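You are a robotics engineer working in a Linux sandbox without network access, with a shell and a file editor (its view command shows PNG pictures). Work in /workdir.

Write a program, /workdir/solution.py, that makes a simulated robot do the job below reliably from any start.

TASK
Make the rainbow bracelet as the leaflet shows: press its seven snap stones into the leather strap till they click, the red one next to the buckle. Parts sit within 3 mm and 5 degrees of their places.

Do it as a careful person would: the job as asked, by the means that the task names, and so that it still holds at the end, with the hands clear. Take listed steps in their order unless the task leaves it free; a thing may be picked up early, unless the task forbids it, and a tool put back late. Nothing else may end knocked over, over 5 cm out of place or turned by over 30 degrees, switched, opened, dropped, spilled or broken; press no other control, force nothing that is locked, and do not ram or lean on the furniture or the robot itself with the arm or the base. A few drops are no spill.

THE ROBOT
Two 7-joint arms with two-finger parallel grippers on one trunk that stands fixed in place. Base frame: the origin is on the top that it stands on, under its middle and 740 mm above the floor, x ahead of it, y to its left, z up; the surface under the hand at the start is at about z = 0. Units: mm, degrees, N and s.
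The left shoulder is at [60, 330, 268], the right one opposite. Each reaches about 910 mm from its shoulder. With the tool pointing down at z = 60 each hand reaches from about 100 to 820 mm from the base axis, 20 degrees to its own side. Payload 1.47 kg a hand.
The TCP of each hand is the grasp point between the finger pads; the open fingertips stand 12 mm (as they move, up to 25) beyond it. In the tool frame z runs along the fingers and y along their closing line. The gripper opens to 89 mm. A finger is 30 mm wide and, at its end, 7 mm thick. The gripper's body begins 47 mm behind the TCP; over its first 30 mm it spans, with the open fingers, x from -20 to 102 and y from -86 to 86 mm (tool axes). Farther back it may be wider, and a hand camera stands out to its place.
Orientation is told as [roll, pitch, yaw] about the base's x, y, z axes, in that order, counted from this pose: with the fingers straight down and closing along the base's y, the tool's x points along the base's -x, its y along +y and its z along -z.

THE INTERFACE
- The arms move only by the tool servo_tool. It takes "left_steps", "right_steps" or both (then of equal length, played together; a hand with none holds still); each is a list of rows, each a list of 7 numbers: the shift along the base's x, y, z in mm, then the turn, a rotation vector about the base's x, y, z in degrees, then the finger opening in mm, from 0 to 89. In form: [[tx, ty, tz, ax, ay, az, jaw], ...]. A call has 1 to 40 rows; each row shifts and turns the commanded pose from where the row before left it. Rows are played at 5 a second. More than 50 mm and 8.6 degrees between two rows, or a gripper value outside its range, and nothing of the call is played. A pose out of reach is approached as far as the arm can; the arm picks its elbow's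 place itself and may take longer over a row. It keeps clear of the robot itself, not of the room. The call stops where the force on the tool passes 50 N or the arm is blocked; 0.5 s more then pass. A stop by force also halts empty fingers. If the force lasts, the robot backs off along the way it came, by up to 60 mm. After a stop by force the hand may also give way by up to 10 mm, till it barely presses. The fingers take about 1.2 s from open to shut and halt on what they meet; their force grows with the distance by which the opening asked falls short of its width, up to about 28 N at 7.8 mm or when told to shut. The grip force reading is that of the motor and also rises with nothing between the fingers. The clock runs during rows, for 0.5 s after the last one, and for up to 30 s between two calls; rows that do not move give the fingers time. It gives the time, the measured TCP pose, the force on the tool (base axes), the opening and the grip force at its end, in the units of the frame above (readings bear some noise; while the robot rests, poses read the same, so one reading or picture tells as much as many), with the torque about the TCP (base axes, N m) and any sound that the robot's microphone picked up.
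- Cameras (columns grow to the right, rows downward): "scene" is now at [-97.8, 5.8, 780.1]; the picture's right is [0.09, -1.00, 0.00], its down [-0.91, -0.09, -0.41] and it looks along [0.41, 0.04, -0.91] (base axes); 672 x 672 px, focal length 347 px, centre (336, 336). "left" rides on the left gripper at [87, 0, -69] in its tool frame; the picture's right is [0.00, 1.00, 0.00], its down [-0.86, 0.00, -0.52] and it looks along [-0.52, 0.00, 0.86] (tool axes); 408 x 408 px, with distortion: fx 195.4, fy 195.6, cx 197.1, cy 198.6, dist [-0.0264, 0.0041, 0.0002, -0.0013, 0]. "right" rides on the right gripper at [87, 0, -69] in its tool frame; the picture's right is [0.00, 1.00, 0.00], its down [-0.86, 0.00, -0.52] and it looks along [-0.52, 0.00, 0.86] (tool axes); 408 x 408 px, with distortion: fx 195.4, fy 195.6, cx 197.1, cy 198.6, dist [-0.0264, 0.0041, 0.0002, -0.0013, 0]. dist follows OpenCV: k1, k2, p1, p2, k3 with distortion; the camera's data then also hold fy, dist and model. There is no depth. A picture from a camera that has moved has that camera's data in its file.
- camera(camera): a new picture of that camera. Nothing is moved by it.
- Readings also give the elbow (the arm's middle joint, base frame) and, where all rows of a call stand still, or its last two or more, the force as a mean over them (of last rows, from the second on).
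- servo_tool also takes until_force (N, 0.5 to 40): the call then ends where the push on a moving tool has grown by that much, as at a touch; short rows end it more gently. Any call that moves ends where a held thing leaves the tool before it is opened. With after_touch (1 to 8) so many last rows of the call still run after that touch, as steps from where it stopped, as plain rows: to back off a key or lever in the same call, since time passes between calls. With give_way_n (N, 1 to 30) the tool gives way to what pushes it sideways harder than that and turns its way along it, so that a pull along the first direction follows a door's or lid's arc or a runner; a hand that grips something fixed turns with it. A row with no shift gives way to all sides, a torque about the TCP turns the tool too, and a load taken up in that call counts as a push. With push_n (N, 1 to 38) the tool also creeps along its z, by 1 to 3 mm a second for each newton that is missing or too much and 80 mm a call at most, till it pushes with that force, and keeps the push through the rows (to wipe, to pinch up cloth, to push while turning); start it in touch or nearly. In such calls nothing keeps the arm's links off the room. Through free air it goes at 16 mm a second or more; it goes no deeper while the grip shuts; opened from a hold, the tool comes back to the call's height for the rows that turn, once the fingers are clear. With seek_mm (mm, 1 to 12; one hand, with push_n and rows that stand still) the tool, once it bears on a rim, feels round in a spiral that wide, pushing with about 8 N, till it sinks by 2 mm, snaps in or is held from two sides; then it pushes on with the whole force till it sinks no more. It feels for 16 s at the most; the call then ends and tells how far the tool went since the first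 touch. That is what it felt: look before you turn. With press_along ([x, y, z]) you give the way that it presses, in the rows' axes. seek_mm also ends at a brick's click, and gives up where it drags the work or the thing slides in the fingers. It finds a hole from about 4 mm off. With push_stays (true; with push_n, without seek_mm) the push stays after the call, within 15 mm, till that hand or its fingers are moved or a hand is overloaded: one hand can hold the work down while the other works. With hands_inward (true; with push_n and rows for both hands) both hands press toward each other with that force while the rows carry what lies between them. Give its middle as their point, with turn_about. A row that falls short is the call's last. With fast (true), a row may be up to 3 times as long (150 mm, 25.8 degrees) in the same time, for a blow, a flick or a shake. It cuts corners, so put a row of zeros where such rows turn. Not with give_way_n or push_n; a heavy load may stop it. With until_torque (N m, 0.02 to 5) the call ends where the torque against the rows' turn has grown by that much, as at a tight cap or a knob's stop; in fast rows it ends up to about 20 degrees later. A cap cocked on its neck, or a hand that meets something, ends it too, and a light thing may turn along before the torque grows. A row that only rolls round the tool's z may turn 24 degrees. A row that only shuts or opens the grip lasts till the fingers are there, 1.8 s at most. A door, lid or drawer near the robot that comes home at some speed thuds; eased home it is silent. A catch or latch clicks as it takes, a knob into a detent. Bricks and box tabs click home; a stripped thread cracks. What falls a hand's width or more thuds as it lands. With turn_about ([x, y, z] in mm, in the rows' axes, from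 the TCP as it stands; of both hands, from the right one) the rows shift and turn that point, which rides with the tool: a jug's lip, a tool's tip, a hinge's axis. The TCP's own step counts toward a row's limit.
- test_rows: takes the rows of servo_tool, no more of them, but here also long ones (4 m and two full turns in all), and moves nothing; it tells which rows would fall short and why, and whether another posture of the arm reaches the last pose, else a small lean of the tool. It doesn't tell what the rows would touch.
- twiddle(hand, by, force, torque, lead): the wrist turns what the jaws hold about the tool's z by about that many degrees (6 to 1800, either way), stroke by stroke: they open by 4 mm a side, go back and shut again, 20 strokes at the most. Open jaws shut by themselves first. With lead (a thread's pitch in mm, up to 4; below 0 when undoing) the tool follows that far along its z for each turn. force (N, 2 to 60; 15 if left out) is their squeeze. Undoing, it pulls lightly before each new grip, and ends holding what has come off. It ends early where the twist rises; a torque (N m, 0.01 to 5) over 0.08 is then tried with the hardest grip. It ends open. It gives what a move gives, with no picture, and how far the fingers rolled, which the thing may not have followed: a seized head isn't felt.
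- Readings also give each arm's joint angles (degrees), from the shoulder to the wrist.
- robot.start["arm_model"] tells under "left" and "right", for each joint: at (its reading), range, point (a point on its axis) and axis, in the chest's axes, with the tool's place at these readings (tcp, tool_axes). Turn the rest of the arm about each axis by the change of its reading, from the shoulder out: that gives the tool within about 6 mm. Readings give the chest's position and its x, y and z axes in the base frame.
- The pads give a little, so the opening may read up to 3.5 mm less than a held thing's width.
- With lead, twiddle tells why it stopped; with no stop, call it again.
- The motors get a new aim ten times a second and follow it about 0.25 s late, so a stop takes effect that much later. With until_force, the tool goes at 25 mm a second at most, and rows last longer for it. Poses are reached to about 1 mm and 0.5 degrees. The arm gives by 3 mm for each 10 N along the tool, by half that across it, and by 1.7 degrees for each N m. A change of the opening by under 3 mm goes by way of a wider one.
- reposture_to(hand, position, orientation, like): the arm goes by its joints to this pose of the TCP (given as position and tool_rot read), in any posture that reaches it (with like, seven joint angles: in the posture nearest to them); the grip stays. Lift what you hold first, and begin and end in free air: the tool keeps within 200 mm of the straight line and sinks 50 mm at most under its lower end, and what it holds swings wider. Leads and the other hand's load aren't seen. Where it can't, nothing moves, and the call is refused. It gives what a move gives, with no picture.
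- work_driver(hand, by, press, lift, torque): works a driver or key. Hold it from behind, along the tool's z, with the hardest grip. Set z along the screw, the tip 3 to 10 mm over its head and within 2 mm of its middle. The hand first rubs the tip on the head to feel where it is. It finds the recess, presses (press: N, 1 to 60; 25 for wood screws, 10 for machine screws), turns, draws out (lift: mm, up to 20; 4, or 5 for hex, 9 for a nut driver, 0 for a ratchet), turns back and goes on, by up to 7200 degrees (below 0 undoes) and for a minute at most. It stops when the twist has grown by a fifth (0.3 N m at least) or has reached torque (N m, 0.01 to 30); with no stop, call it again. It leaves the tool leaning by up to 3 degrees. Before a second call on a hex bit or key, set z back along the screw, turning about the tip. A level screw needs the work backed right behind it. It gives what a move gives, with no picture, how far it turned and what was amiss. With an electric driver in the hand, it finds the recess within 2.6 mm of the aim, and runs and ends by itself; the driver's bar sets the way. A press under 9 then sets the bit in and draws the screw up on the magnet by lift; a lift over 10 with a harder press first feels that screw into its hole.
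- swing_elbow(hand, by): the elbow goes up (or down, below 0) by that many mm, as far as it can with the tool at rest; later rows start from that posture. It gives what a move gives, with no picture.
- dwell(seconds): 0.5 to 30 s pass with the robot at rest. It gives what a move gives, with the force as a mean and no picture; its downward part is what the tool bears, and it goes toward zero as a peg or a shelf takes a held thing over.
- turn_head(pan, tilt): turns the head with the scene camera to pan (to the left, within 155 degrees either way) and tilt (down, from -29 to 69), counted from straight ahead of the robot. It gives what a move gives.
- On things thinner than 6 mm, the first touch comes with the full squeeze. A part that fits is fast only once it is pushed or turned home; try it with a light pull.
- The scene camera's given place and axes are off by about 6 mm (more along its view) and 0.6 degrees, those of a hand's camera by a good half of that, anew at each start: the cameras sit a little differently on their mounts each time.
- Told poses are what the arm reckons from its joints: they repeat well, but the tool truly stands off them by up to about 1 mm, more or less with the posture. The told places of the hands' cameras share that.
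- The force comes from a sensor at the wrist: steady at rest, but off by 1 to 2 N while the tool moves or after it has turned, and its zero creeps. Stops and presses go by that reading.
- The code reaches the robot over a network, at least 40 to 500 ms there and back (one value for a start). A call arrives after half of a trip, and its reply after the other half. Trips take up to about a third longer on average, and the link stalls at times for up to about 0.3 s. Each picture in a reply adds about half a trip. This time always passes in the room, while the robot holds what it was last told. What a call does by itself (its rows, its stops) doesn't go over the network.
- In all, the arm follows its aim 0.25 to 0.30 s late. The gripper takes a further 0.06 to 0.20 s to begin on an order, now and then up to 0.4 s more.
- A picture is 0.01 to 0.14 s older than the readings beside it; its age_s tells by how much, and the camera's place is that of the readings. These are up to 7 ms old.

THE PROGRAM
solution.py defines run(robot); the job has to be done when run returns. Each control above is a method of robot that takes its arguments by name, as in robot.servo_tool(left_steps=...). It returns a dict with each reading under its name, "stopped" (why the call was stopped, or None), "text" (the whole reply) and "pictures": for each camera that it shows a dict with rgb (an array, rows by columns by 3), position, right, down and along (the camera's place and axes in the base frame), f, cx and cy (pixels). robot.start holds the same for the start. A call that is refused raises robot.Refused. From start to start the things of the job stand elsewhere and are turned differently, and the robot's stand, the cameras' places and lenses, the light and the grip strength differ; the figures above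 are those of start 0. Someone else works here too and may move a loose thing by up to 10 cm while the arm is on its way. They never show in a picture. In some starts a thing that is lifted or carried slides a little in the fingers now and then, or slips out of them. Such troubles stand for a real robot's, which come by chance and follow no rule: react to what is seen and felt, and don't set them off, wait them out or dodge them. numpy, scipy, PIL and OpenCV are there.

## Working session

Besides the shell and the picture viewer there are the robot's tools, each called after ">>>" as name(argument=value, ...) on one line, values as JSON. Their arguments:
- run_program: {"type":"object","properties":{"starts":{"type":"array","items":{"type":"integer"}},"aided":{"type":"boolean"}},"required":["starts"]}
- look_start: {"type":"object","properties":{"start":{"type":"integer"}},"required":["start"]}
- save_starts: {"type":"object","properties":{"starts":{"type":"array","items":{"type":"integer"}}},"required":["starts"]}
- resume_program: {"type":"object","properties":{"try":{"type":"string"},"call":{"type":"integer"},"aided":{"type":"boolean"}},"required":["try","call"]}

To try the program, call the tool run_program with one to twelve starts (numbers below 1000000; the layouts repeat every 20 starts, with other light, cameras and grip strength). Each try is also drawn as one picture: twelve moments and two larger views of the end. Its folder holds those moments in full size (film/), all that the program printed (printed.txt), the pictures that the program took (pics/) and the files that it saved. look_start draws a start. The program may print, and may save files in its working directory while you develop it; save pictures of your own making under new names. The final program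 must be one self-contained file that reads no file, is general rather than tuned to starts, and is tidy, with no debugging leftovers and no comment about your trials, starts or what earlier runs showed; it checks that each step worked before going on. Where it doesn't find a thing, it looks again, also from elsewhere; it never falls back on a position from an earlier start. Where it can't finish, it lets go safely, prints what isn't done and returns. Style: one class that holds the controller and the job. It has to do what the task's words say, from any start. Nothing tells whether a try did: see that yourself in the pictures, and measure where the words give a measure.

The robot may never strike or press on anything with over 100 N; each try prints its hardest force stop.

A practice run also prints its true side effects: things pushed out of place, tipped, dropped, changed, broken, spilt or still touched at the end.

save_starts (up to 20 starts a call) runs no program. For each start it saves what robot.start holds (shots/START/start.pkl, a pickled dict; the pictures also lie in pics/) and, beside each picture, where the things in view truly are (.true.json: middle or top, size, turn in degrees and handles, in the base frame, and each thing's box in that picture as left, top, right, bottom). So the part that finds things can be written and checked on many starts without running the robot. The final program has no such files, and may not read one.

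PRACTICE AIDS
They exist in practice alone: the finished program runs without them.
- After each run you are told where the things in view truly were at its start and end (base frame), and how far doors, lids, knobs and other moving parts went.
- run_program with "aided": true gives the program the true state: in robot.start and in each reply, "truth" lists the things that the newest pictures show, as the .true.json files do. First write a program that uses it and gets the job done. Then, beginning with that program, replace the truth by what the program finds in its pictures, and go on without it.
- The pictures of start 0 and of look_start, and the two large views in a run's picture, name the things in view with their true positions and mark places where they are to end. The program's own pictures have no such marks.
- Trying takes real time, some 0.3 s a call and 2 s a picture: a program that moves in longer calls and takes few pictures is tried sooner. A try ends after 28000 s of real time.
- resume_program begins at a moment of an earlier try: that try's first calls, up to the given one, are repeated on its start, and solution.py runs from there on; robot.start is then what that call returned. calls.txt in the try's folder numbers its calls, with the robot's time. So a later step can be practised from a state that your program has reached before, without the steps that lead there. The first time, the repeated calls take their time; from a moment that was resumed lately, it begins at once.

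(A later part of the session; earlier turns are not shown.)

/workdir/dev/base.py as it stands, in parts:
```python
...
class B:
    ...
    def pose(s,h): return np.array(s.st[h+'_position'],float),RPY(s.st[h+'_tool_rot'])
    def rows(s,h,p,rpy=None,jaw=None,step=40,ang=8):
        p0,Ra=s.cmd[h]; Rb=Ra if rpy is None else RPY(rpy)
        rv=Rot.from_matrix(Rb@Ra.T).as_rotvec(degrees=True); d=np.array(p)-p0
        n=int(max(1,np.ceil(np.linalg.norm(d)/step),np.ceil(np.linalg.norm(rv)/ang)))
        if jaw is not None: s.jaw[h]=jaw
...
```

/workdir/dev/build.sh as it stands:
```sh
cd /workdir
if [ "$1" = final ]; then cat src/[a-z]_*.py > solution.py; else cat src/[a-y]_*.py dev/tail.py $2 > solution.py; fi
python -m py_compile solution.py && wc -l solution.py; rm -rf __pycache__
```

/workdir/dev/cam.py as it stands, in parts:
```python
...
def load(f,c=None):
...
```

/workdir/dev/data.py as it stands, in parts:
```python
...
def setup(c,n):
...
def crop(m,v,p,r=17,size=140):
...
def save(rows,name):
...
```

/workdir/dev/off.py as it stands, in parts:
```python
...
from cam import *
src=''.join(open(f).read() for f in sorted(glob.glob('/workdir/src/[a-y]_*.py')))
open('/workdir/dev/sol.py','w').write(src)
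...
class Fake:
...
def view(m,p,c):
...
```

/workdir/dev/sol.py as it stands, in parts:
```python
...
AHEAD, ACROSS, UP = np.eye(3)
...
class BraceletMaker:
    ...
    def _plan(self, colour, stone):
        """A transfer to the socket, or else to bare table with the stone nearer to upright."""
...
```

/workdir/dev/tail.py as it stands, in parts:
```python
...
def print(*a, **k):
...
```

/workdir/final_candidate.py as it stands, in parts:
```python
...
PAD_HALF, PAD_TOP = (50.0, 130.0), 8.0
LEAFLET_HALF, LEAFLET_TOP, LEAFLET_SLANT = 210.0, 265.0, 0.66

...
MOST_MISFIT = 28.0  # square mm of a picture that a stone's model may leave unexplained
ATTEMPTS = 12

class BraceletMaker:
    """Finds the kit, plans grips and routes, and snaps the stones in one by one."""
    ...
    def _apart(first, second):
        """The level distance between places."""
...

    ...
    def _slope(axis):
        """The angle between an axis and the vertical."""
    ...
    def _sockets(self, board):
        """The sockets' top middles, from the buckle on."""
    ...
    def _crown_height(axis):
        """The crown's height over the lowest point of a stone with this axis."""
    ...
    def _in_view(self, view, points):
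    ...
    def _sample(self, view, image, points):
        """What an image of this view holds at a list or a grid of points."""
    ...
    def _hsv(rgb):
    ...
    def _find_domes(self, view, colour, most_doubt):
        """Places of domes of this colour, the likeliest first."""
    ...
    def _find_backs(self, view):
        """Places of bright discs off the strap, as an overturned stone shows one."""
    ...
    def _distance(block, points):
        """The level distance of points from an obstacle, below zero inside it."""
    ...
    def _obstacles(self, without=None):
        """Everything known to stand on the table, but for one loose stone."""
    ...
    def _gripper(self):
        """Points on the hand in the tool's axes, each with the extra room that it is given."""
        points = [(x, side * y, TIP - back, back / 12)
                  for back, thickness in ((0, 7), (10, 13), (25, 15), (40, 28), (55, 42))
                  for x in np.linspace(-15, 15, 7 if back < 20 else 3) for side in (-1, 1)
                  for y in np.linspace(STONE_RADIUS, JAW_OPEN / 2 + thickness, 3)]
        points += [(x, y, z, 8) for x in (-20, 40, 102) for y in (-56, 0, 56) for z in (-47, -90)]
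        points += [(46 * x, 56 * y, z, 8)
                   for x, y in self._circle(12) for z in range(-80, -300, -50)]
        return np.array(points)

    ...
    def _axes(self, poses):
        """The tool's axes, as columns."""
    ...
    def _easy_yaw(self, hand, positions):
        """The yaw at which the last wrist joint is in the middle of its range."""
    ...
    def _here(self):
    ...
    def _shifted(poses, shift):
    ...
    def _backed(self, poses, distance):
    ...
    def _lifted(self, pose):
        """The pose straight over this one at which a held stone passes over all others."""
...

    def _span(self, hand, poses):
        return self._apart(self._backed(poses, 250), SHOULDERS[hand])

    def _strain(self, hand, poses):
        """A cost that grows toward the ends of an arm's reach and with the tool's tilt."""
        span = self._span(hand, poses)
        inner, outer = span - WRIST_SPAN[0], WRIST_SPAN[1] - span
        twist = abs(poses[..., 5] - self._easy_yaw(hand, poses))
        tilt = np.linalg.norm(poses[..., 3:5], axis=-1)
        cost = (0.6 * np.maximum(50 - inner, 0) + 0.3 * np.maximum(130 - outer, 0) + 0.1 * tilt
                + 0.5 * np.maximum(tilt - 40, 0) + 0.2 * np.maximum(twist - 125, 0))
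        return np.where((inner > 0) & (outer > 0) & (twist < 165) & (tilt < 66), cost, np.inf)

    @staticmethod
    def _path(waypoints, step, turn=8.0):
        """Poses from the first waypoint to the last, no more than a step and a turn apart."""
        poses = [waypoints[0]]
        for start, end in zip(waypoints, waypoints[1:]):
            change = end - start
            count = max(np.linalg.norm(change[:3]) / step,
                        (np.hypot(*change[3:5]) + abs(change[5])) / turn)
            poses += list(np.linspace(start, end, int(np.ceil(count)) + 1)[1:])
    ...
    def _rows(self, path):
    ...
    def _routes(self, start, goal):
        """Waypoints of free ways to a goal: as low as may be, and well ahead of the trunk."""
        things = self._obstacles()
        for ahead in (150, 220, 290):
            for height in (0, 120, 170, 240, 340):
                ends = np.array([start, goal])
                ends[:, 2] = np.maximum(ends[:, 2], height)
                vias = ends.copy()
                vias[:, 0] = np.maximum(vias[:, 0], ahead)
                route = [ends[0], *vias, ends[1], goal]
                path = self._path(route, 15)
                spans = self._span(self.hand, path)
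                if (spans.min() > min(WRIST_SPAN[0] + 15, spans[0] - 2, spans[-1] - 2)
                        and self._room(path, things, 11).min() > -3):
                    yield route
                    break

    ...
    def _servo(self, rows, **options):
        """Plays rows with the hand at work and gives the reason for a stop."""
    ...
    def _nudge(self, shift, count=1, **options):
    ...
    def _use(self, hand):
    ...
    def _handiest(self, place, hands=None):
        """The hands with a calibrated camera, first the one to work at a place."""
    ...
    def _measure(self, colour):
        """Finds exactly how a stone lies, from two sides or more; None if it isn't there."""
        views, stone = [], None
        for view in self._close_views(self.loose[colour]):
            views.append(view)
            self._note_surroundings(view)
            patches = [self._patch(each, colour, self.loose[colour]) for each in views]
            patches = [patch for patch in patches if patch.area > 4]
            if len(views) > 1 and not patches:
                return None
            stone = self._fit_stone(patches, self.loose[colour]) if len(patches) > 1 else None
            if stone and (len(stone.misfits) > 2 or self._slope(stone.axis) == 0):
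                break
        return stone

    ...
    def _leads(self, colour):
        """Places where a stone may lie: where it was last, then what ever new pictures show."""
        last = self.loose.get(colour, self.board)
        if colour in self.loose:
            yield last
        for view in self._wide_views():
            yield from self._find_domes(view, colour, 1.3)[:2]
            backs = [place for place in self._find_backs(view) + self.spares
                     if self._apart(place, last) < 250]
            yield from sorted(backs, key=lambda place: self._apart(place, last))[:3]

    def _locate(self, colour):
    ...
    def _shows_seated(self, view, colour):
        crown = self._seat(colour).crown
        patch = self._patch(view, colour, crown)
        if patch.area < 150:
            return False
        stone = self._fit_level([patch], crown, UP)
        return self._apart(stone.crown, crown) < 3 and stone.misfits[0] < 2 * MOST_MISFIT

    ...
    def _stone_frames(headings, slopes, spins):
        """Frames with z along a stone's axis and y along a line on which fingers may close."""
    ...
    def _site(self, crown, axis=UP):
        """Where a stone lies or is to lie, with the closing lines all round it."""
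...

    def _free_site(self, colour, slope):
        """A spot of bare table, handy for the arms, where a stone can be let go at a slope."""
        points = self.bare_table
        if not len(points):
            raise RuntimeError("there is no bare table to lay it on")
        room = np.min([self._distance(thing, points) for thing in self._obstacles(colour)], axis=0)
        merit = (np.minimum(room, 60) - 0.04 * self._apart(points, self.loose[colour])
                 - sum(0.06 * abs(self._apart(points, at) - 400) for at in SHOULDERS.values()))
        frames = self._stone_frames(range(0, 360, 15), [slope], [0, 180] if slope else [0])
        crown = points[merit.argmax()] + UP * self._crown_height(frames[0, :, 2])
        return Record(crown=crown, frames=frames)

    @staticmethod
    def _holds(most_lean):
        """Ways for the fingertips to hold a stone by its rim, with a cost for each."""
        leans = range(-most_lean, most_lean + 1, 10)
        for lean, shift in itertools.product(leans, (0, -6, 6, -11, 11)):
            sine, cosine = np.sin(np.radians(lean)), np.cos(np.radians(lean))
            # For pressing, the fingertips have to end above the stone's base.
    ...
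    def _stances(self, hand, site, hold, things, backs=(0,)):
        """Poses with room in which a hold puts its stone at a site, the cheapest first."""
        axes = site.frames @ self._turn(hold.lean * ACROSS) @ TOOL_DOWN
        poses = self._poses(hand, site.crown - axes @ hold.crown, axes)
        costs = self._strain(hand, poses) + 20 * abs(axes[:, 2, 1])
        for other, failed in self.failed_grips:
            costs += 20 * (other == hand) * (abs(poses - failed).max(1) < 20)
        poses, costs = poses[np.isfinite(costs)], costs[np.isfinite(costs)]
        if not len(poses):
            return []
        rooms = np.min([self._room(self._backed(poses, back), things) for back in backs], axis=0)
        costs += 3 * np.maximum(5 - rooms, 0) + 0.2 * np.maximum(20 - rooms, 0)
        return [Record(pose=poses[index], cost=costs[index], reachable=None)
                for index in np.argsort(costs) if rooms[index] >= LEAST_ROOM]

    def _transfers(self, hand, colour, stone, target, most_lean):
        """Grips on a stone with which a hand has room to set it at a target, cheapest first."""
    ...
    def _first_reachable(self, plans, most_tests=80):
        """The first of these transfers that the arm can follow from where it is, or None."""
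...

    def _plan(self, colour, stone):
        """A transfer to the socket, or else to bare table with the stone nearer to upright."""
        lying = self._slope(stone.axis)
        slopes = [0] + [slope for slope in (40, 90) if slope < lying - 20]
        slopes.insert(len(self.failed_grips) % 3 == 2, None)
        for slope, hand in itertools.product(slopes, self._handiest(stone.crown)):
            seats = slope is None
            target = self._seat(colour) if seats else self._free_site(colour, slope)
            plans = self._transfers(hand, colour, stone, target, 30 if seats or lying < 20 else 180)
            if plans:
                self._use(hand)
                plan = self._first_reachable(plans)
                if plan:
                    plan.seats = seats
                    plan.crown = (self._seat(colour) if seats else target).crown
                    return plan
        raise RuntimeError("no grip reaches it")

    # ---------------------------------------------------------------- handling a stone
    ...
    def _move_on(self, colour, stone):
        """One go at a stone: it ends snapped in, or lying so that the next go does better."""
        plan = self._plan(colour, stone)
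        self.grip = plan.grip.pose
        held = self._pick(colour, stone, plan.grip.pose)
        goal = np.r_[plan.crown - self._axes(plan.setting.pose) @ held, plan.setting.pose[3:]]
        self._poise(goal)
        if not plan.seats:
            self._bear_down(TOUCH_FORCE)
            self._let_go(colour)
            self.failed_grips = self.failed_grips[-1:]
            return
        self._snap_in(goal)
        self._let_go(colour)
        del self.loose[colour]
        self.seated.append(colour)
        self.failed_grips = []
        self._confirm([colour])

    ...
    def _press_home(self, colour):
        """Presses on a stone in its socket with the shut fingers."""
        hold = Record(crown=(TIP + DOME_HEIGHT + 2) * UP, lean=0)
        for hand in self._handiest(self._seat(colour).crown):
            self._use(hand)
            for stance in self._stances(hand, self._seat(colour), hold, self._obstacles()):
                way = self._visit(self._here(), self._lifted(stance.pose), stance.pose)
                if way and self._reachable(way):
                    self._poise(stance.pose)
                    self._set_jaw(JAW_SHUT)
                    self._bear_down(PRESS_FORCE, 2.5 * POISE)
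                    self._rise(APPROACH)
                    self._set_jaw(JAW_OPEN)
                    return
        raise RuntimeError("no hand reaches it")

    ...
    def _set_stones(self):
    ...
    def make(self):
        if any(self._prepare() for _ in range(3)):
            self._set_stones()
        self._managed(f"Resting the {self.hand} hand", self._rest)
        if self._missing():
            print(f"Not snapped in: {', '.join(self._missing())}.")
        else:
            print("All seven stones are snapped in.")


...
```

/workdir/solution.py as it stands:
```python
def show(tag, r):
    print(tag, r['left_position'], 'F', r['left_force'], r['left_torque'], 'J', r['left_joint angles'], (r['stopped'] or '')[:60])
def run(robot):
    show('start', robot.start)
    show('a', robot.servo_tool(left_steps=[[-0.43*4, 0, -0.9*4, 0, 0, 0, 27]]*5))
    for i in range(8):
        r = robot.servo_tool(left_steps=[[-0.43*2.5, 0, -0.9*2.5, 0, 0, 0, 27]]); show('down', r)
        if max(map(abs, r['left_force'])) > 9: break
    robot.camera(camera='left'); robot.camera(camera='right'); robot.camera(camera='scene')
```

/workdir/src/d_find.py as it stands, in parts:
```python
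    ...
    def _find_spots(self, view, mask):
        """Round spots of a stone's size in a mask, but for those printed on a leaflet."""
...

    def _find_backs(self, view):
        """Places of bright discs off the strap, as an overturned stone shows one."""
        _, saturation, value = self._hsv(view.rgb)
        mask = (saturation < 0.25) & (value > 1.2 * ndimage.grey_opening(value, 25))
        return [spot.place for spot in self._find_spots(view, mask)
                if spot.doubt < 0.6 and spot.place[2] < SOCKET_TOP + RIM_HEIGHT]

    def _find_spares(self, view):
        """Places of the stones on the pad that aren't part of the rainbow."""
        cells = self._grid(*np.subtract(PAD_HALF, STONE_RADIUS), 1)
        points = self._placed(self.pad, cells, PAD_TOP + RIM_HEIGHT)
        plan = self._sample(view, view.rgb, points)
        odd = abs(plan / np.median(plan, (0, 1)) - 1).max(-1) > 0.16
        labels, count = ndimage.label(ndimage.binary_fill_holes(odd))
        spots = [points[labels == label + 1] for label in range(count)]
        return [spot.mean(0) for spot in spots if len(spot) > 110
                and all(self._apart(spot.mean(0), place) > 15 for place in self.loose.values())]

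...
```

```bash
cd /workdir; sed -n '1,36p;233,240p' runs/014_start21/log.txt | cut -c1-250;  grep PLAN runs/013_start9/log.txt | cut -c1-200; python - <<'E'
import pickle
for r,ns in (('014_start21',(41,250)),('013_start9',(41,100))):
    M=pickle.load(open(f'runs/{r}/meta.pkl','rb'))
    for n in ns:
        k=min(M,key=lambda k:abs(k-n)); s=M[k]['state']; print(r,k,[ (h,s[h+'_joint angles'],s[h+'_elbow']) for h in ('left','right')])
E
```

```text
  #1 t2.5 l 4r [0. 0. 0.]  p [347.2, 305.7, 345.7] [0.0, 0.1, 0.0] F [0.0, -0.3, 0.1] gap 27.4  
  #3 t8.3 l 23r [-47.2  94.3  -5.7]  p [299.0, 400.5, 341.2] [0.1, 0.0, -179.9] F [-1.8, 1.1, 0.5] gap 27.4  
  #4 t9.9 r 4r [ 0.   0.  39.9]  p [377.6, -102.0, 340.2] [0.1, 0.0, 0.0] F [-0.3, 0.1, -0.1] gap 26.2  
  #6 t15.7 r 23r [ -77.6 -298.    -0.2]  p [299.8, -400.8, 340.5] [0.0, 0.3, 179.8] F [-0.5, -3.0, -0.5] gap 26.2  
  #7 turn_head {'pan': 0, 'tilt': 65} 
  #9 camera {'camera': 'scene'} 
STOCK [171. 140.   0.] pad [316. 141.   0.] leaf [array([ 421., -463.,    0.]), array([419., 137.,   0.])] bare 2610 
    {'red': array([253.7,  15.6,  12. ]), 'orange': array([338., 140.,  20.]), 'yellow': array([254.7, 141.8,  12. ]), 'green': array([269.3, 320.4,  12. ]), 'teal': array([362.3, -57.2,  12. ]), 'blue': array([230.4, 211.5,  12. ]), 'purple': array(
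  #11 t25.1 l 14r [-154.9 -282.8 -219.4]  p [143.7, 117.8, 121.9] [-0.1, 0.1, -139.7] F [-2.2, 0.9, 0.8] gap 27.4  
  #13 camera {'camera': 'left'} 
  #15 t33.8 l 25r [57.3 40.1 -0.5]  p [200.5, 158.4, 122.4] [0.3, 0.3, 30.3] F [-0.4, 0.3, 0.3] gap 27.4  
  #17 camera {'camera': 'left'} 
  #19 t39.8 l 11r [-21.8  -7.    4.4]  p [178.4, 152.0, 127.1] [5.3, -14.1, 99.4] F [-1.8, 0.8, 0.3] gap 27.4  
  #21 camera {'camera': 'left'} 
CAL left [0.29, 2.33, -0.84, 0.21, -0.3, -0.12] [174.97, 140.13, 0.1]
  #23 t46.2 l 12r [121.6 248.  213. ]  p [299.3, 400.0, 340.2] [0.0, -0.1, -179.8] F [-2.3, 1.1, 0.8] gap 27.4  
  #25 t51.2 r 19r [-159.4  540.5 -218.3]  p [140.8, 138.7, 122.0] [0.0, -0.2, 179.8] F [-0.6, -3.2, -0.5] gap 26.2  
  #27 camera {'camera': 'right'} 
  #29 t57.4 r 12r [ 28.8 -33.9  -0.3]  p [168.4, 105.2, 121.9] [-0.3, -0.1, -99.7] F [-0.5, -2.3, -0.4] gap 26.2  
  #31 camera {'camera': 'right'} 
  #33 t63.5 r 11r [38.6 23.  -0.5]  p [207.4, 128.1, 122.5] [-0.1, -0.1, -20.0] F [0.0, -1.2, 0.2] gap 26.2  
  #35 camera {'camera': 'right'} 
CAL right [-0.87, 0.76, 0.54, -0.01, -0.13, -0.09] [175.29, 140.21, -0.55]
STOCK [175.3 140.2  -0.6] pad [321. 140.   0.] leaf [array([423., 135.,   0.]), array([ 423., -465.,    0.])] bare 2631 
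    {'red': array([257.5,  15.2,  12. ]), 'orange': array([342.8, 139.4,  20. ]), 'yellow': array([259.3, 141.6,  12. ]), 'green': array([274.9, 320.6,  12. ]), 'teal': array([366.1, -58.2,  12. ]), 'blue': array([235.2, 211.6,  12. ]), 'purple': arr
ATTEMPT red
  #37 t69.5 r 3r [ 93.    4.7 -48.5]  p [300.4, 132.8, 73.4] [0.0, 0.1, -20.1] F [-0.1, -0.8, 0.1] gap 26.2  
  #39 camera {'camera': 'right'} 
  #41 t74.2 r 8r [ -85.8 -234.9    0.5]  p [214.7, -102.3, 74.8] [0.1, 0.4, -20.1] F [0.0, -1.3, 0.3] gap 26.2  
  #43 camera {'camera': 'right'} 
  fit [255.1  14.5   8.8] 2 [15.4 15.9] [241.2 247.2]
  fit [255.   14.6   9.2] 0 [19.1 14.4] [241.2 247.2]
MEASURE red right at [257.5  15.2  12. ] [255.   14.6   9.2] [0. 0. 0.] 0 [19.1 14.4] TRUE [255.0, 14.0, 8.0] tilt 0
  #45 test 6r right hand would fall short: row 4, 5, 6 (row 4: the arm would meet the other arm; short by 14.0 mm and 0.0 degrees; no clear posture reaches the last pose from here; it 
  #46 test 6r right hand would fall short: row 4, 5, 6 (row 4: the arm would meet the other arm; short by 13.0 mm and 0.0 degrees; no clear posture reaches the last pose from here; it 
  #47 test 6r right hand would fall short: row 4, 5, 6 (row 4: the arm would meet the other arm; short by 14.0 mm and 0.0 degrees; no clear posture reaches the last pose from here; it 
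MEASURE orange left at [344.6 137.4  20. ] [344.3 139.9  13.2] [0. 0. 0.] 0 [2.2 2.7] TRUE [345.0, 140.0, 12.0] tilt 0
  #252 test 7r left hand would fall short: row 5, 6, 7 (row 5: the arm would meet the robot's body; short by 10.0 mm and 0.0 degrees; another posture of the arm reaches the last pose)
  #253 test 7r left hand would fall short: row 5, 6, 7 (row 5: the arm would meet the robot's body; short by 11.0 mm and 0.0 degrees; another posture of the arm reaches the last pose)
  #255 test 7r left hand would fall short: row 5, 6, 7 (row 5: the arm would meet the robot's body; short by 22.0 mm and 0.0 degrees; another posture of the arm reaches the last pose)
  #256 test 7r left hand would fall short: row 5, 6, 7 (row 5: the arm would meet the robot's body; short by 11.0 mm and 0.0 degrees; another posture of the arm reaches the last pose)
  #257 test 7r left hand would fall short: row 5, 6, 7 (row 5: the arm would meet the robot's body; short by 11.0 mm and 1.0 degrees; another posture of the arm reaches the last pose)
  #258 test 7r left hand would fall short: row 5, 6, 7 (row 5: the arm would meet the robot's body; short by 11.0 mm and 1.0 degrees; another posture of the arm reaches the last pose)
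  #260 test 7r left hand would fall short: row 5, 6, 7 (row 5: the arm would meet the robot's body; short by 11.0 mm and 0.0 degrees; another posture of the arm reaches the last pose)
PLAN red right hold [ 0.   0.  21.4] 0 grip [207.7 -54.3  30.6   0.    0.  262.5] set [175.7 215.1  48.3   0.    0.  262.5] cost 0 True cpu 0.3
PLAN orange left hold [-0.5  0.  21.7] -10 grip [394.8 166.7  30.5  10.   -0.1  89.6] set [175.6 185.3  48.2  10.   -0.1  89.6] cost 27 True cpu 0.2
PLAN yellow left hold [-0.5  0.  21.7] -10 grip [119.1 128.3  30.5   0.1  10.  179.6] set [175.4 160.3  48.2  10.   -0.1  89.6] cost 19 True cpu 0.2
PLAN green left hold [ 0.   0.  21.4] 0 grip [286.6 402.1  30.6   0.    0.  127.1] set [175.3 139.5  48.3   0.    0.   89.6] cost 11 True cpu 0.2
PLAN teal left hold [-0.5  0.  21.7] -10 grip [331.7  -5.2  30.   23.2  -2.7 263.4] set [175.1 110.3  48.2  10.   -0.1  89.6] cost 30 True cpu 0.2
PLAN blue left hold [-0.5  0.  21.7] -10 grip [190.7 375.8  30.5  -2.5   9.7 194.6] set [174.9  85.3  48.2  10.   -0.1  89.6] cost 41 True cpu 0.1
PLAN purple left hold [ 0.   0.  21.4] 0 grip [295.8  90.2  34.6   0.    0.   89.6] set [174.8  64.5  48.3   0.    0.   89.6] cost 10 True cpu 0.2
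014_start21 39 [('left', [-23.1, -45.0, 4.2, 135.3, 2.9, 89.7, -20.0], [-95.1, 260.0, 511.9]), ('right', [-74.6, -30.4, 133.7, 114.6, 29.9, 47.2, -117.8], [48.9, -147.0, 501.7])]
014_start21 250 [('left', [-80.3, -4.7, 130.9, 140.4, 5.8, 36.3, 35.6], [89.0, 266.1, 556.9]), ('right', [-32.7, -45.8, 10.3, 135.1, 7.3, 90.2, -25.8], [-81.0, -228.0, 509.1])]
013_start9 39 [('left', [0.3, -45.9, -10.2, 135.3, -7.4, 90.1, -6.6], [-114.0, 339.9, 509.1]), ('right', [-55.2, -17.3, 119.6, 134.4, 23.9, 39.3, -113.6], [34.1, -212.1, 540.0])]
013_start9 99 [('left', [32.7, -22.5, 18.1, 167.1, 11.7, 35.1, -50.4], [-4.1, 352.0, 558.0]), ('right', [-26.8, -45.3, 6.5, 135.4, 4.4, 89.7, -22.2], [-90.3, -246.9, 510.9])]
```

```bash
cd /workdir/dev; cat > t24.py <<'E'
from data import *
def mk(run,n):
    M=pickle.load(open(f'/workdir/runs/{run}/meta.pkl','rb')); k=min(M,key=lambda k:abs(k-n))
    m=BraceletMaker(Fake({}))
    for a,v in M[k].items(): setattr(m,a,v)
    return m
if __name__=='__main__':
  for run,n,c,p in (('014_start21',540,'green',(283.3,339,6.8)),('014_start27',1150,'teal',(207.8,-26,6.8))):
    m=mk(run,n); p=np.array(p); m.loose[c]=p-[0,0,3.4]; print(run,m.loose,m.leaflets)
    things=m._obstacles(c)
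    for hand in SHOULDERS:
        src=m._site(p,-UP); tg=m._free_site(c,90); print(hand,tg.crown)
        g=Counter();s=Counter()
        for h in m._holds(180):
            g[h.lean]+=len(m._stances(hand,src,h,things,(0,10,25,APPROACH))); s[h.lean]+=len(m._stances(hand,tg,h,things))
        print(' grips',{k:v for k,v in g.items() if v}); print(' sets',{k:v for k,v in s.items() if v})
E
OMP_NUM_THREADS=1 python t24.py
```

```text
014_start21 {'teal': array([366.07, -58.21,  12.  ]), 'blue': array([237.76, 213.89,  12.  ]), 'purple': array([231.49,  72.75,  12.  ]), 'green': array([283.3, 339. ,   3.4])} [array([423., 135.,   0.]), array([ 423.  , -463.  ,   -0.75])]
left [290. -50.  10.]
 grips {-180: 220, -170: 206, -160: 64, -150: 60, -140: 30, -130: 29, -120: 27, 150: 54, 160: 72, 170: 214, 180: 220}
 sets {-120: 33, -110: 66, -100: 110, -90: 110, -80: 110, -70: 66, -60: 44, -50: 44, -40: 20, -30: 34, 60: 34, 70: 66, 80: 110, 90: 110, 100: 110, 110: 66, 120: 44, 130: 44, 140: 19, 150: 17}
right [290. -50.  10.]
 grips {-180: 172, -170: 125, -160: 48, -150: 48, -140: 22, -130: 22, -120: 19, 150: 16, 160: 40, 170: 105, 180: 172}
 sets {-120: 29, -110: 66, -100: 110, -90: 110, -80: 110, -70: 66, -60: 44, -50: 44, -40: 18, -30: 30, 60: 30, 70: 66, 80: 110, 90: 110, 100: 110, 110: 66, 120: 44, 130: 44, 140: 17, 150: 15}
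014_start27 {'blue': array([248.87, 176.28,  12.  ]), 'purple': array([191.41,  25.26,  12.  ]), 'teal': array([207.8, -26. ,   3.4])} [array([377. ,  75. ,  -1.5]), array([ 379.  , -565.  ,    0.75])]
left [ 285. -150.   10.]
 grips {-180: 52, -170: 54, -160: 47, -150: 57, -140: 29, -130: 28, -120: 7, 150: 21, 160: 42, 170: 54, 180: 52}
 sets {-120: 30, -110: 48, -100: 92, -90: 108, -80: 110, -70: 66, -60: 44, -50: 43, -40: 16, -30: 25, 60: 31, 70: 49, 80: 97, 90: 110, 100: 110, 110: 66, 120: 44, 130: 42, 140: 15, 150: 13}
right [ 285. -150.   10.]
 grips {-180: 51, -170: 53, -160: 46, -150: 56, -140: 29, -130: 25, -120: 4, 150: 21, 160: 42, 170: 54, 180: 51}
 sets {-120: 25, -110: 48, -100: 92, -90: 108, -80: 110, -70: 66, -60: 40, -50: 35, -40: 14, -30: 24, 60: 29, 70: 49, 80: 97, 90: 110, 100: 110, 110: 66, 120: 37, 130: 34, 140: 14, 150: 13}
```

```bash
cd /workdir/dev; diff <(head -1153 ../runs/014_start21/solution.py) sol.py; sed -n '484,490p' ../runs/014_start21/log.txt | cut -c1-200; cat > t25.py <<'E'
from t24 import *
for run,n,c,p in (('014_start21',540,'green',(283.3,339,6.8)),('014_start27',1150,'teal',(207.8,-26,6.8))):
    m=mk(run,n); p=np.array(p); m.loose[c]=p-[0,0,3.4]
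    m._reachable=lambda w:True
    m._rest=lambda:print('rest')
    o=m._transfers
    def tr(*a):
        r=o(*a); print(a[0],a[-1],len(r),Counter(q.hold.lean for q in r)); return r
    m._transfers=tr
    try: pl=m._plan(c,Record(crown=p,axis=-UP)); print(pl)
    except RuntimeError as e: print(e)
E
OMP_NUM_THREADS=1 python t25.py
```

```text
  fit [283.3 339.1   7.1] 177 [1.3 1.8 2.3] [20.3 24.9 23.8]
  fit [283.3 339.    6.8] 180 [1.1 2.9 2.6] [20.3 24.9 23.8]
MEASURE green left at [285.6 338.6  12. ] [283.3 339.    6.8] [180.   0.   0.] 180 [1.1 2.9 2.6] TRUE [284.0, 339.0, 8.0] tilt 180
PRINT Setting the green stone: no grip reaches it
  #533 t614.1 l 4r [ 0.  0. 10.]  p [264.4, 216.4, 84.3] [-0.2, -0.1, -10.1] F [2.1, -0.8, -0.9] gap 27.0  
ATTEMPT green
  #535 t616.6 l 7r [ 99.3  26.8 -18.9]  p [364.5, 242.8, 65.2] [0.3, 0.4, 40.2] F [1.1, -0.7, -1.1] gap 27.0  
left 30 0 Counter()
right 30 0 Counter()
left 180 0 Counter()
right 180 0 Counter()
left 180 0 Counter()
right 180 0 Counter()
left 180 0 Counter()
right 180 0 Counter()
no grip reaches it
right 30 0 Counter()
left 30 0 Counter()
right 180 0 Counter()
left 180 0 Counter()
right 180 0 Counter()
left 180 0 Counter()
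right 180 0 Counter()
left 180 0 Counter()
no grip reaches it
```

```bash
cd /workdir/dev; cat > t26.py <<'E'
from data import *
def runrec(run):
    d='/workdir/runs/'+run
    M=pickle.load(open(d+'/meta.pkl','rb')); files=sorted([f for f in glob.glob(d+'/pics/*.png') if '/000_' not in f],key=lambda f:int(f.split('/')[-1].split('_')[0]))
    return Record(M=M,F=dict(zip(sorted(M),files)))
if __name__=='__main__':
    c=runrec('014_start27'); print(len(c.M),len(c.F)); rows=[[]]
    p=np.array([187,55,12.])
    for n in c.F:
        if n<230: continue
        m,v=setup(c,n)
        if not m._in_view(v,p): continue
        if v.camera=='scene' or v.position[2]>230:
            B=m._find_backs(v); D=m._find_domes(v,'green',1.3)
            print(n,v.camera,len(B),[round(m._apart(b,p)) for b in B],[round(m._apart(b,p)) for b in D])
            if len(rows[-1])==6: rows.append([])
            rows[-1].append(crop(m,v,p,60,220))
    save(rows,'/tmp/a.png')
E
OMP_NUM_THREADS=1 python t26.py
```

```text
203 203
241 scene 7 [567, 27, 433, 770, 469, 628, 646] []
282 scene 15 [441, 621, 714, 617, 530, 636, 903, 784, 748, 914, 910, 831, 628, 1280, 1857] []
310 left 6 [937, 451, 735, 636, 465, 83] []
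326 left 9 [673, 460, 252, 255, 102, 84, 68, 58, 118] []
378 left 6 [672, 295, 69, 58, 129, 117] []
438 left 10 [556, 668, 536, 450, 459, 95, 124, 150, 204, 173] []
442 left 6 [883, 587, 574, 451, 116, 117] []
454 left 3 [1071, 225, 162] []
458 left 10 [451, 417, 497, 468, 173, 78, 183, 191, 44, 85] []
585 scene 7 [441, 290, 614, 655, 620, 780, 628] []
613 left 5 [557, 463, 597, 83, 516] []
637 left 11 [577, 461, 419, 430, 332, 117, 60, 70, 87, 102, 124] []
641 left 1 [116] []
673 left 13 [721, 484, 341, 241, 106, 86, 70, 110, 58, 32, 128, 117, 152] []
799 right 5 [435, 449, 291, 115, 81] []
803 right 5 [994, 923, 817, 132, 116] []
817 left 5 [644, 328, 577, 486, 144] []
955 scene 6 [439, 443, 569, 381, 421, 628] []
983 left 4 [464, 85, 56, 515] []
1037 right 4 [1068, 114, 92, 83] []
1041 right 2 [61, 117] []
```

View /tmp/a.png

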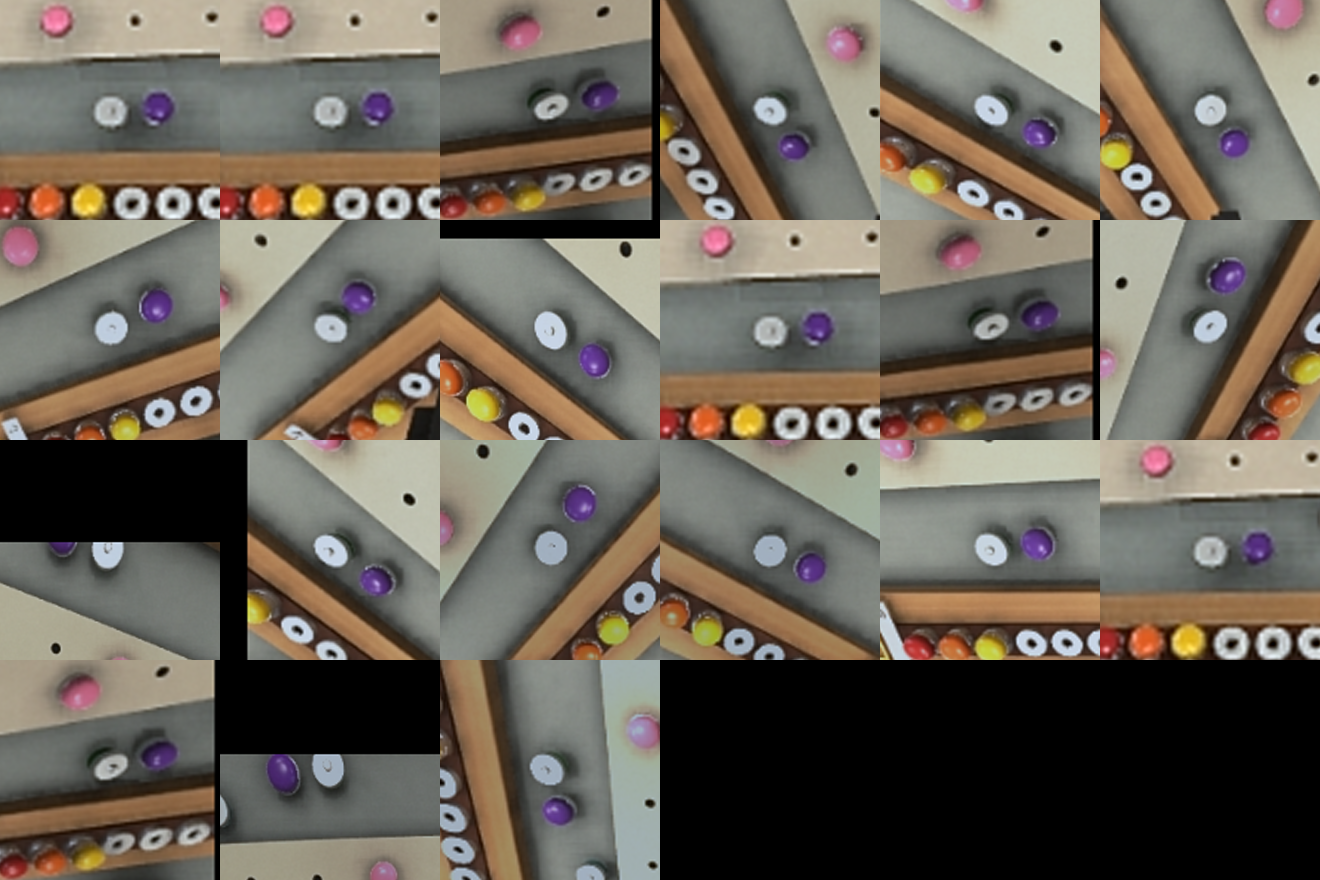

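```bash
cd /workdir; python - <<'E'
import re
def sub(f,a,b):
    s=open(f).read(); assert s.count(a)==1,(f,a,s.count(a)); open(f,'w').write(s.replace(a,b))
s=open('src/d_find.py').read()
i=s.index('    def _find_backs'); j=s.index('    def _find_spares')
s=s[:i]+'''    def _find_backs(self, view):
        """Places of silvery discs other than the sockets, as an overturned stone shows one."""
        silver = cv2.GaussianBlur(2 * view.rgb[..., 2] - view.rgb[..., 0], (0, 0), 0.6)
        silver *= self._hsv(view.rgb)[1] < 0.3
        sockets = self._sockets(self.board)
        return [spot.place for level in (1.15, 1.3, 1.45, 1.6)
                for spot in self._find_spots(view, silver > level)
                if spot.doubt < 0.45
                and self._sample(view, np.float32(spot.inside), sockets).max() < 0.5]

'''+s[j:]
open('src/d_find.py','w').write(s)
E
cd dev; cat > t27.py <<'E'
from t26 import *
for run in ('014_start20','014_start21','014_start22','014_start23','014_start24','014_start27'):
    c=runrec(run); hit=0;tot=0;false=[];miss=[]
    for n in c.F:
        if c.M[n]['board'] is None or len(c.M[n]['board_seen_by'])<2: continue
        m,v=setup(c,n)
        if v.camera=='scene' or v.position[2]>230:
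            B=m._find_backs(v); T=[t for t in m.T.values() if 'stone' in t['name']]
            for t in T:
                p=np.array(t['centre'])
                if t['tilt']>150 and m._in_view(v,p):
                    tot+=1; ok=any(m._apart(b,p)<8 for b in B); hit+=ok
                    if not ok: miss.append((n,round(np.linalg.norm(p-v.position))))
            for b in B:
                if m._apart(b,m.board)<300 and all(m._apart(b,np.array(t['centre']))>8 for t in T) and all(m._apart(b,f)>10 for f in false): false.append(b)
    print(run,hit,tot,miss,'false',np.round(false)[:,:2].tolist() if false else 0)
E
OMP_NUM_THREADS=1 python t27.py
```

```text
014_start20 0 0 [] false [[110.0, 294.0], [-85.0, 104.0], [-22.0, 161.0], [31.0, 330.0]]
014_start21 2 2 [] false 0
014_start22 0 0 [] false [[93.0, 167.0]]
014_start23 0 0 [] false 0
014_start24 0 0 [] false [[232.0, 66.0], [105.0, 301.0]]
014_start27 23 24 [(1037, 261)] false [[24.0, 288.0], [51.0, 272.0], [-4.0, 148.0], [162.0, -210.0]]
```

```bash
cd /workdir; grep -h -E "^  fit .*\] 180 " runs/014_*/log.txt | sed 's/.*\] \[//; s/\]//' | tr ' ' '\n' | grep . | sort -n | tr '\n' ' '; cat dev/t17.py
```

```text
4.9 4.9 6.4 6.4 6.7 10.6 10.6 10.7 10.7 10.9 10.9 11.6 11.6 11.8 11.8 13. 13. 13.4 13.4 14.3 15. 15. 15. 15. 15.2 15.2 15.2 15.2 15.5 15.5 16.3 16.3 16.6 16.6 16.8 17.5 17.5 18.6 18.6 18.7 18.9 18.9 20. 20. 20.3 20.3 20.3 20.4 20.4 20.4 20.4 20.8 21.3 21.4 21.4 21.6 22. 22. 22.8 22.8 23.3 23.4 23.7 23.7 23.8 24. 24.1 24.1 24.2 24.4 24.4 24.4 24.9 24.9 25.4 25.7 26.4 26.4 26.8 26.8 26.8 27.2 27.5 27.5 28.3 28.3 28.6 28.7 28.7 29.9 29.9 30.1 30.1 30.1 30.4 30.5 30.6 30.7 from data import *
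m=BraceletMaker(Fake({})); rng=np.random.default_rng(0)
E=[]; t=time.time()
for run,col,T,S,V in pickle.load(open('/tmp/D2.pkl','rb')):
    X=np.array(T['centre']); near=X+[0,0,4]+np.r_[rng.normal(0,3,2),0]; P=[]
    for n,v in enumerate(V,1):
        m.mounts[v.camera]=v.mount; v.rgb=v.rgb.astype('f'); P+=[p for p in [m._patch(v,col,near)] if p.area>4]
        st=m._fit_stone(P,near) if len(P)>1 else None
        if st and (len(st.misfits)>2 or m._slope(st.axis)==0): break
    if st: e=st.crown-X-1.2*st.axis; E.append([*e,max(st.misfits),n])
    if not st or T['tilt']>3 or m._slope(st.axis)>0 or abs(e).max()>1.9: print(run[9:],col,T['tilt'],n,st and (round(m._slope(st.axis)),e,np.round(st.misfits)))
print(np.mean(E,0),np.std(E,0),time.time()-t)
R=[]
for run,col,place,v in pickle.load(open('/tmp/D3.pkl','rb')):
    m.mounts[v.camera]=v.mount; place[2]=SOCKET_TOP+RIM_HEIGHT; p=m._patch(v,col,place); st=m._fit_level([p],place,UP); R.append([p.area,m._apart(st.crown,place),st.misfits[0]])
print(np.percentile(R,[0,50,90,97,100],axis=0))
```

```bash
cd /workdir; cp -r src src_v2; cat > dev/ed.py <<'E'
def sub(f,a,b):
    f='/workdir/src/'+f+'.py'; s=open(f).read(); assert s.count(a)==1,(f,a,s.count(a)); open(f,'w').write(s.replace(a,b))
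def fn(f,name,new):
    import re
    f='/workdir/src/'+f+'.py'; s=open(f).read(); i=s.index(f'    def {name}(')
    m=re.search(r'\n\n    (def |@|# ---)',s[i:]); j=i+m.start()+1 if m else len(s.rstrip('\n'))+1
    open(f,'w').write(s[:i]+new.lstrip('\n')+s[j:])
E
cd dev; python - <<'E'
from ed import *
sub('a_head','210.0, 265.0, 0.66','210.0, 265.0, 0.53')
sub('a_head','ATTEMPTS = 12','ATTEMPTS, ROUNDS = 10, 2')
sub('e_world','(46 * x, 56 * y, z, 8)','(52 * x, 56 * y, z, 8)')
fn('f_move','_strain','''
    def _strain(self, hand, poses):
        """A cost that grows toward the ends of an arm's reach and with the tool's tilt.

        A tool that points away from its shoulder is ruled out: it straightens the wrist,
        whose joints then swing round fast.
        """
        span = self._span(hand, poses)
        inner, outer = span - WRIST_SPAN[0], WRIST_SPAN[1] - span
        twist = abs(poses[:, 5] - self._easy_yaw(hand, poses))
        tilt = np.linalg.norm(poses[:, 3:5], axis=1)
        away = (self._axes(poses)[:, :2, 2] * self._wrists(hand, poses)).sum(1) / span
        cost = (0.6 * np.maximum(50 - inner, 0) + 0.3 * np.maximum(130 - outer, 0) + 0.1 * tilt
                + 0.5 * np.maximum(tilt - 40, 0) + 0.2 * np.maximum(twist - 125, 0)
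                + 30 * np.maximum(away, 0))
        possible = (inner > 0) & (outer > 0) & (twist < 165) & (tilt < 66) & (away < 0.2)
        return np.where(possible, cost, np.inf)
''')
sub('f_move','''    def _span(self, hand, poses):
        return self._apart(self._backed(poses, 250), SHOULDERS[hand])
''','''    def _wrists(self, hand, poses):
        """The level way from the shoulder to the wrist."""
        return self._backed(poses, 250)[:, :2] - SHOULDERS[hand]
''')
sub('f_move','        span = self._span(hand, poses)\n','        wrists = self._wrists(hand, poses)\n        span = np.hypot(*wrists.T)\n')
sub('f_move','* self._wrists(hand, poses)).sum(1)','* wrists).sum(1)')
sub('f_move','spans = self._span(self.hand, path)','spans = np.hypot(*self._wrists(self.hand, path).T)')
sub('g_see','patch.area > 4]','patch.area > 8]')
sub('g_see','''            backs = [place for place in self._find_backs(view) + self.spares
                     if self._apart(place, last) < 250]
            yield from sorted(backs, key=lambda place: self._apart(place, last))[:3]
''','''            backs = [place for place in self._find_backs(view) if self._apart(place, last) < 300]
            yield from sorted(backs, key=lambda place: self._apart(place, last))
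''')
sub('g_see','''        crown = self._seat(colour).crown
        patch''','''        crown = self._seat(colour, self.hand).crown
        patch''')
sub('g_see','''            crown = self._seat(colour).crown
''','''            crown = self._seat(colour, self.hand).crown
''')
fn('h_plan','_seat','''
    def _seat(self, colour, hand):
        socket = self._sockets(self.board_seen_by[hand])[list(RAINBOW).index(colour)]
        return self._site(socket + UP * RIM_HEIGHT)
''')
fn('h_plan','_free_site','''
    def _free_site(self, colour, slope):
        """Some spots of bare table, handy for the arms, where a stone can be let go at a slope."""
        points, spots = self.bare_table, []
        if not len(points):
            raise RuntimeError("there is no bare table to lay it on")
        room = np.min([self._distance(thing, points) for thing in self._obstacles(colour)], axis=0)
        merit = (np.minimum(room, 60) - 0.04 * self._apart(points, self.loose[colour])
                 - sum(0.06 * abs(self._apart(points, at) - 400) for at in SHOULDERS.values()))
        for _ in range(4 if slope else 1):
            spots.append(points[merit.argmax()])
            merit[self._apart(points, spots[-1]) < 70] -= 50
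        frames = self._stone_frames(range(0, 360, 15), [slope], [0, 180] if slope else [0])
        # A slanting stone needs some air under it, or a finger's corner would meet the table.
        height = self._crown_height(frames[0, :, 2]) + 12 * np.sin(np.radians(slope))
        return Record(crown=np.repeat(spots, len(frames), 0) + UP * height,
                      frames=np.vstack([frames] * len(spots)))
''')
sub('h_plan','''        return [Record(pose=poses[index], cost=costs[index], reachable=None)
                for index in np.argsort(costs) if rooms[index] >= LEAST_ROOM]
''','''        return [Record(pose=poses[index], cost=costs[index], reachable=None)
                for index in np.argsort(costs) if rooms[index] >= LEAST_ROOM][:48]
''')
fn('h_plan','_plan','''
    def _plan(self, colour, stone):
        """A transfer to the socket, or else to bare table, with the stone as upright as may be."""
        lying = self._slope(stone.axis)
        slopes = sorted({0, lying} | {slope for slope in (40, 90) if slope < lying - 20})
        slopes.insert(len(self.failed_grips) % 3 == 2, None)
        for slope, hand in itertools.product(slopes, self._handiest(stone.crown)):
            seats = slope is None
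            target = self._seat(colour, hand) if seats else self._free_site(colour, slope)
            plans = self._transfers(hand, colour, stone, target, 30 if seats or lying < 20 else 180)
            if plans:
                self._use(hand)
                plan = self._first_reachable(plans)
                if plan:
                    plan.seats = seats
                    return plan
        raise RuntimeError("no grip reaches it")
''')
sub('i_job','''        goal = np.r_[plan.crown - self._axes(plan.setting.pose) @ held, plan.setting.pose[3:]]
''','''        goal = self._shifted(plan.setting.pose,
                             self._axes(plan.setting.pose) @ (plan.hold.crown - held))
''')
sub('i_job','''        for hand in self._handiest(self._seat(colour).crown):
            self._use(hand)
            for stance in self._stances(hand, self._seat(colour), hold, self._obstacles()):
''','''        for hand in self._handiest(self._seat(colour, self.hand).crown):
            self._use(hand)
            for stance in self._stances(hand, self._seat(colour, hand), hold, self._obstacles()):
''')
sub('i_job','''            self._set_stones()
''','''            for _ in range(ROUNDS):
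                self._set_stones()
''')
E
OMP_NUM_THREADS=1 python t25.py; cd ..; cat > dev/exp2.py <<'E'

class Dev(Dev):
    def make(s):
        s.rng = np.random.default_rng(int(abs(s.state['left_position'][0]) * 10) + SEED); s.done = set()
        s.faults = dict(zip(s.rng.permutation(list(RAINBOW)), FAULTS)); super().make()
    def _poise(s, goal):
        if s.faults.get(s.c) == 'drop' and s.c not in s.done and s.jaw == 0:
            s.done.add(s.c); h = s._here(); f = s.rng.random(); r = next(s._routes(h, s._lifted(goal))); P = s._path([h, *r], 35); k = max(int(f * len(P)), 2)
            rows = s._rows(P[:k + 1])
            for x in rows[-3:]: x[6] = 25
            s._servo(rows); s._nudge((0, 0, 0), 3)
            raise RuntimeError(f'INJECTED drop at {s._here()[:3]}')
        super()._poise(goal)
    def _pick(s, c, st, g):
        h = super()._pick(c, st, g)
        if s.faults.get(c) == 'aim' and c not in s.done:
            s.done.add(c); e = s.rng.choice([-1, 1]) * s.rng.uniform(2, 6.5); print('INJECTED aim', c, round(e, 1)); h = h + [e, 0, 0]
        if s.faults.get(c) == 'pop' and c not in s.done:
            s.done.add(c); s.heard.add('pop'); print('INJECTED pop', c)
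        return h
SEED = 0; FAULTS = ['drop'] * 5 + ['aim'] + ['pop']
E
bash dev/build.sh dev dev/exp2.py
```

```text
left 30 0 Counter()
right 30 0 Counter()
left 180 0 Counter()
right 180 0 Counter()
left 180 0 Counter()
right 180 0 Counter()
left 180 2442 Counter({150: 1242, -120: 1200})
namespace(hold=namespace(crown=array([ 7.3 ,  0.  , 23.35]), lean=150, cost=27.8), grip=namespace(pose=array([288.61, 338.3 ,  30.67,   3.92,  29.74, 172.5 ]), cost=np.float64(3.257171852048351), reachable=True), setting=namespace(pose=array([126.94, -63.82,  27.35, -15.53, -57.96, 165.  ]), cost=np.float64(16.00000000000001), reachable=True), cost=np.float64(47.808663998039876), seats=False)
right 30 0 Counter()
left 30 0 Counter()
right 180 0 Counter()
left 180 0 Counter()
right 180 0 Counter()
left 180 0 Counter()
right 180 421 Counter({150: 333, -120: 88})
namespace(hold=namespace(crown=array([ 7.3 ,  0.  , 23.35]), lean=150, cost=27.8), grip=namespace(pose=array([213.11, -26.7 ,  30.67,   3.92,  29.74, 172.5 ]), cost=np.float64(4.815435657557888), reachable=True), setting=namespace(pose=array([ 121.94, -163.82,   27.35,  -15.53,  -57.96,  165.  ]), cost=np.float64(16.00000000000001), reachable=True), cost=np.float64(50.04043303956022), seats=False)
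1258 solution.py
```

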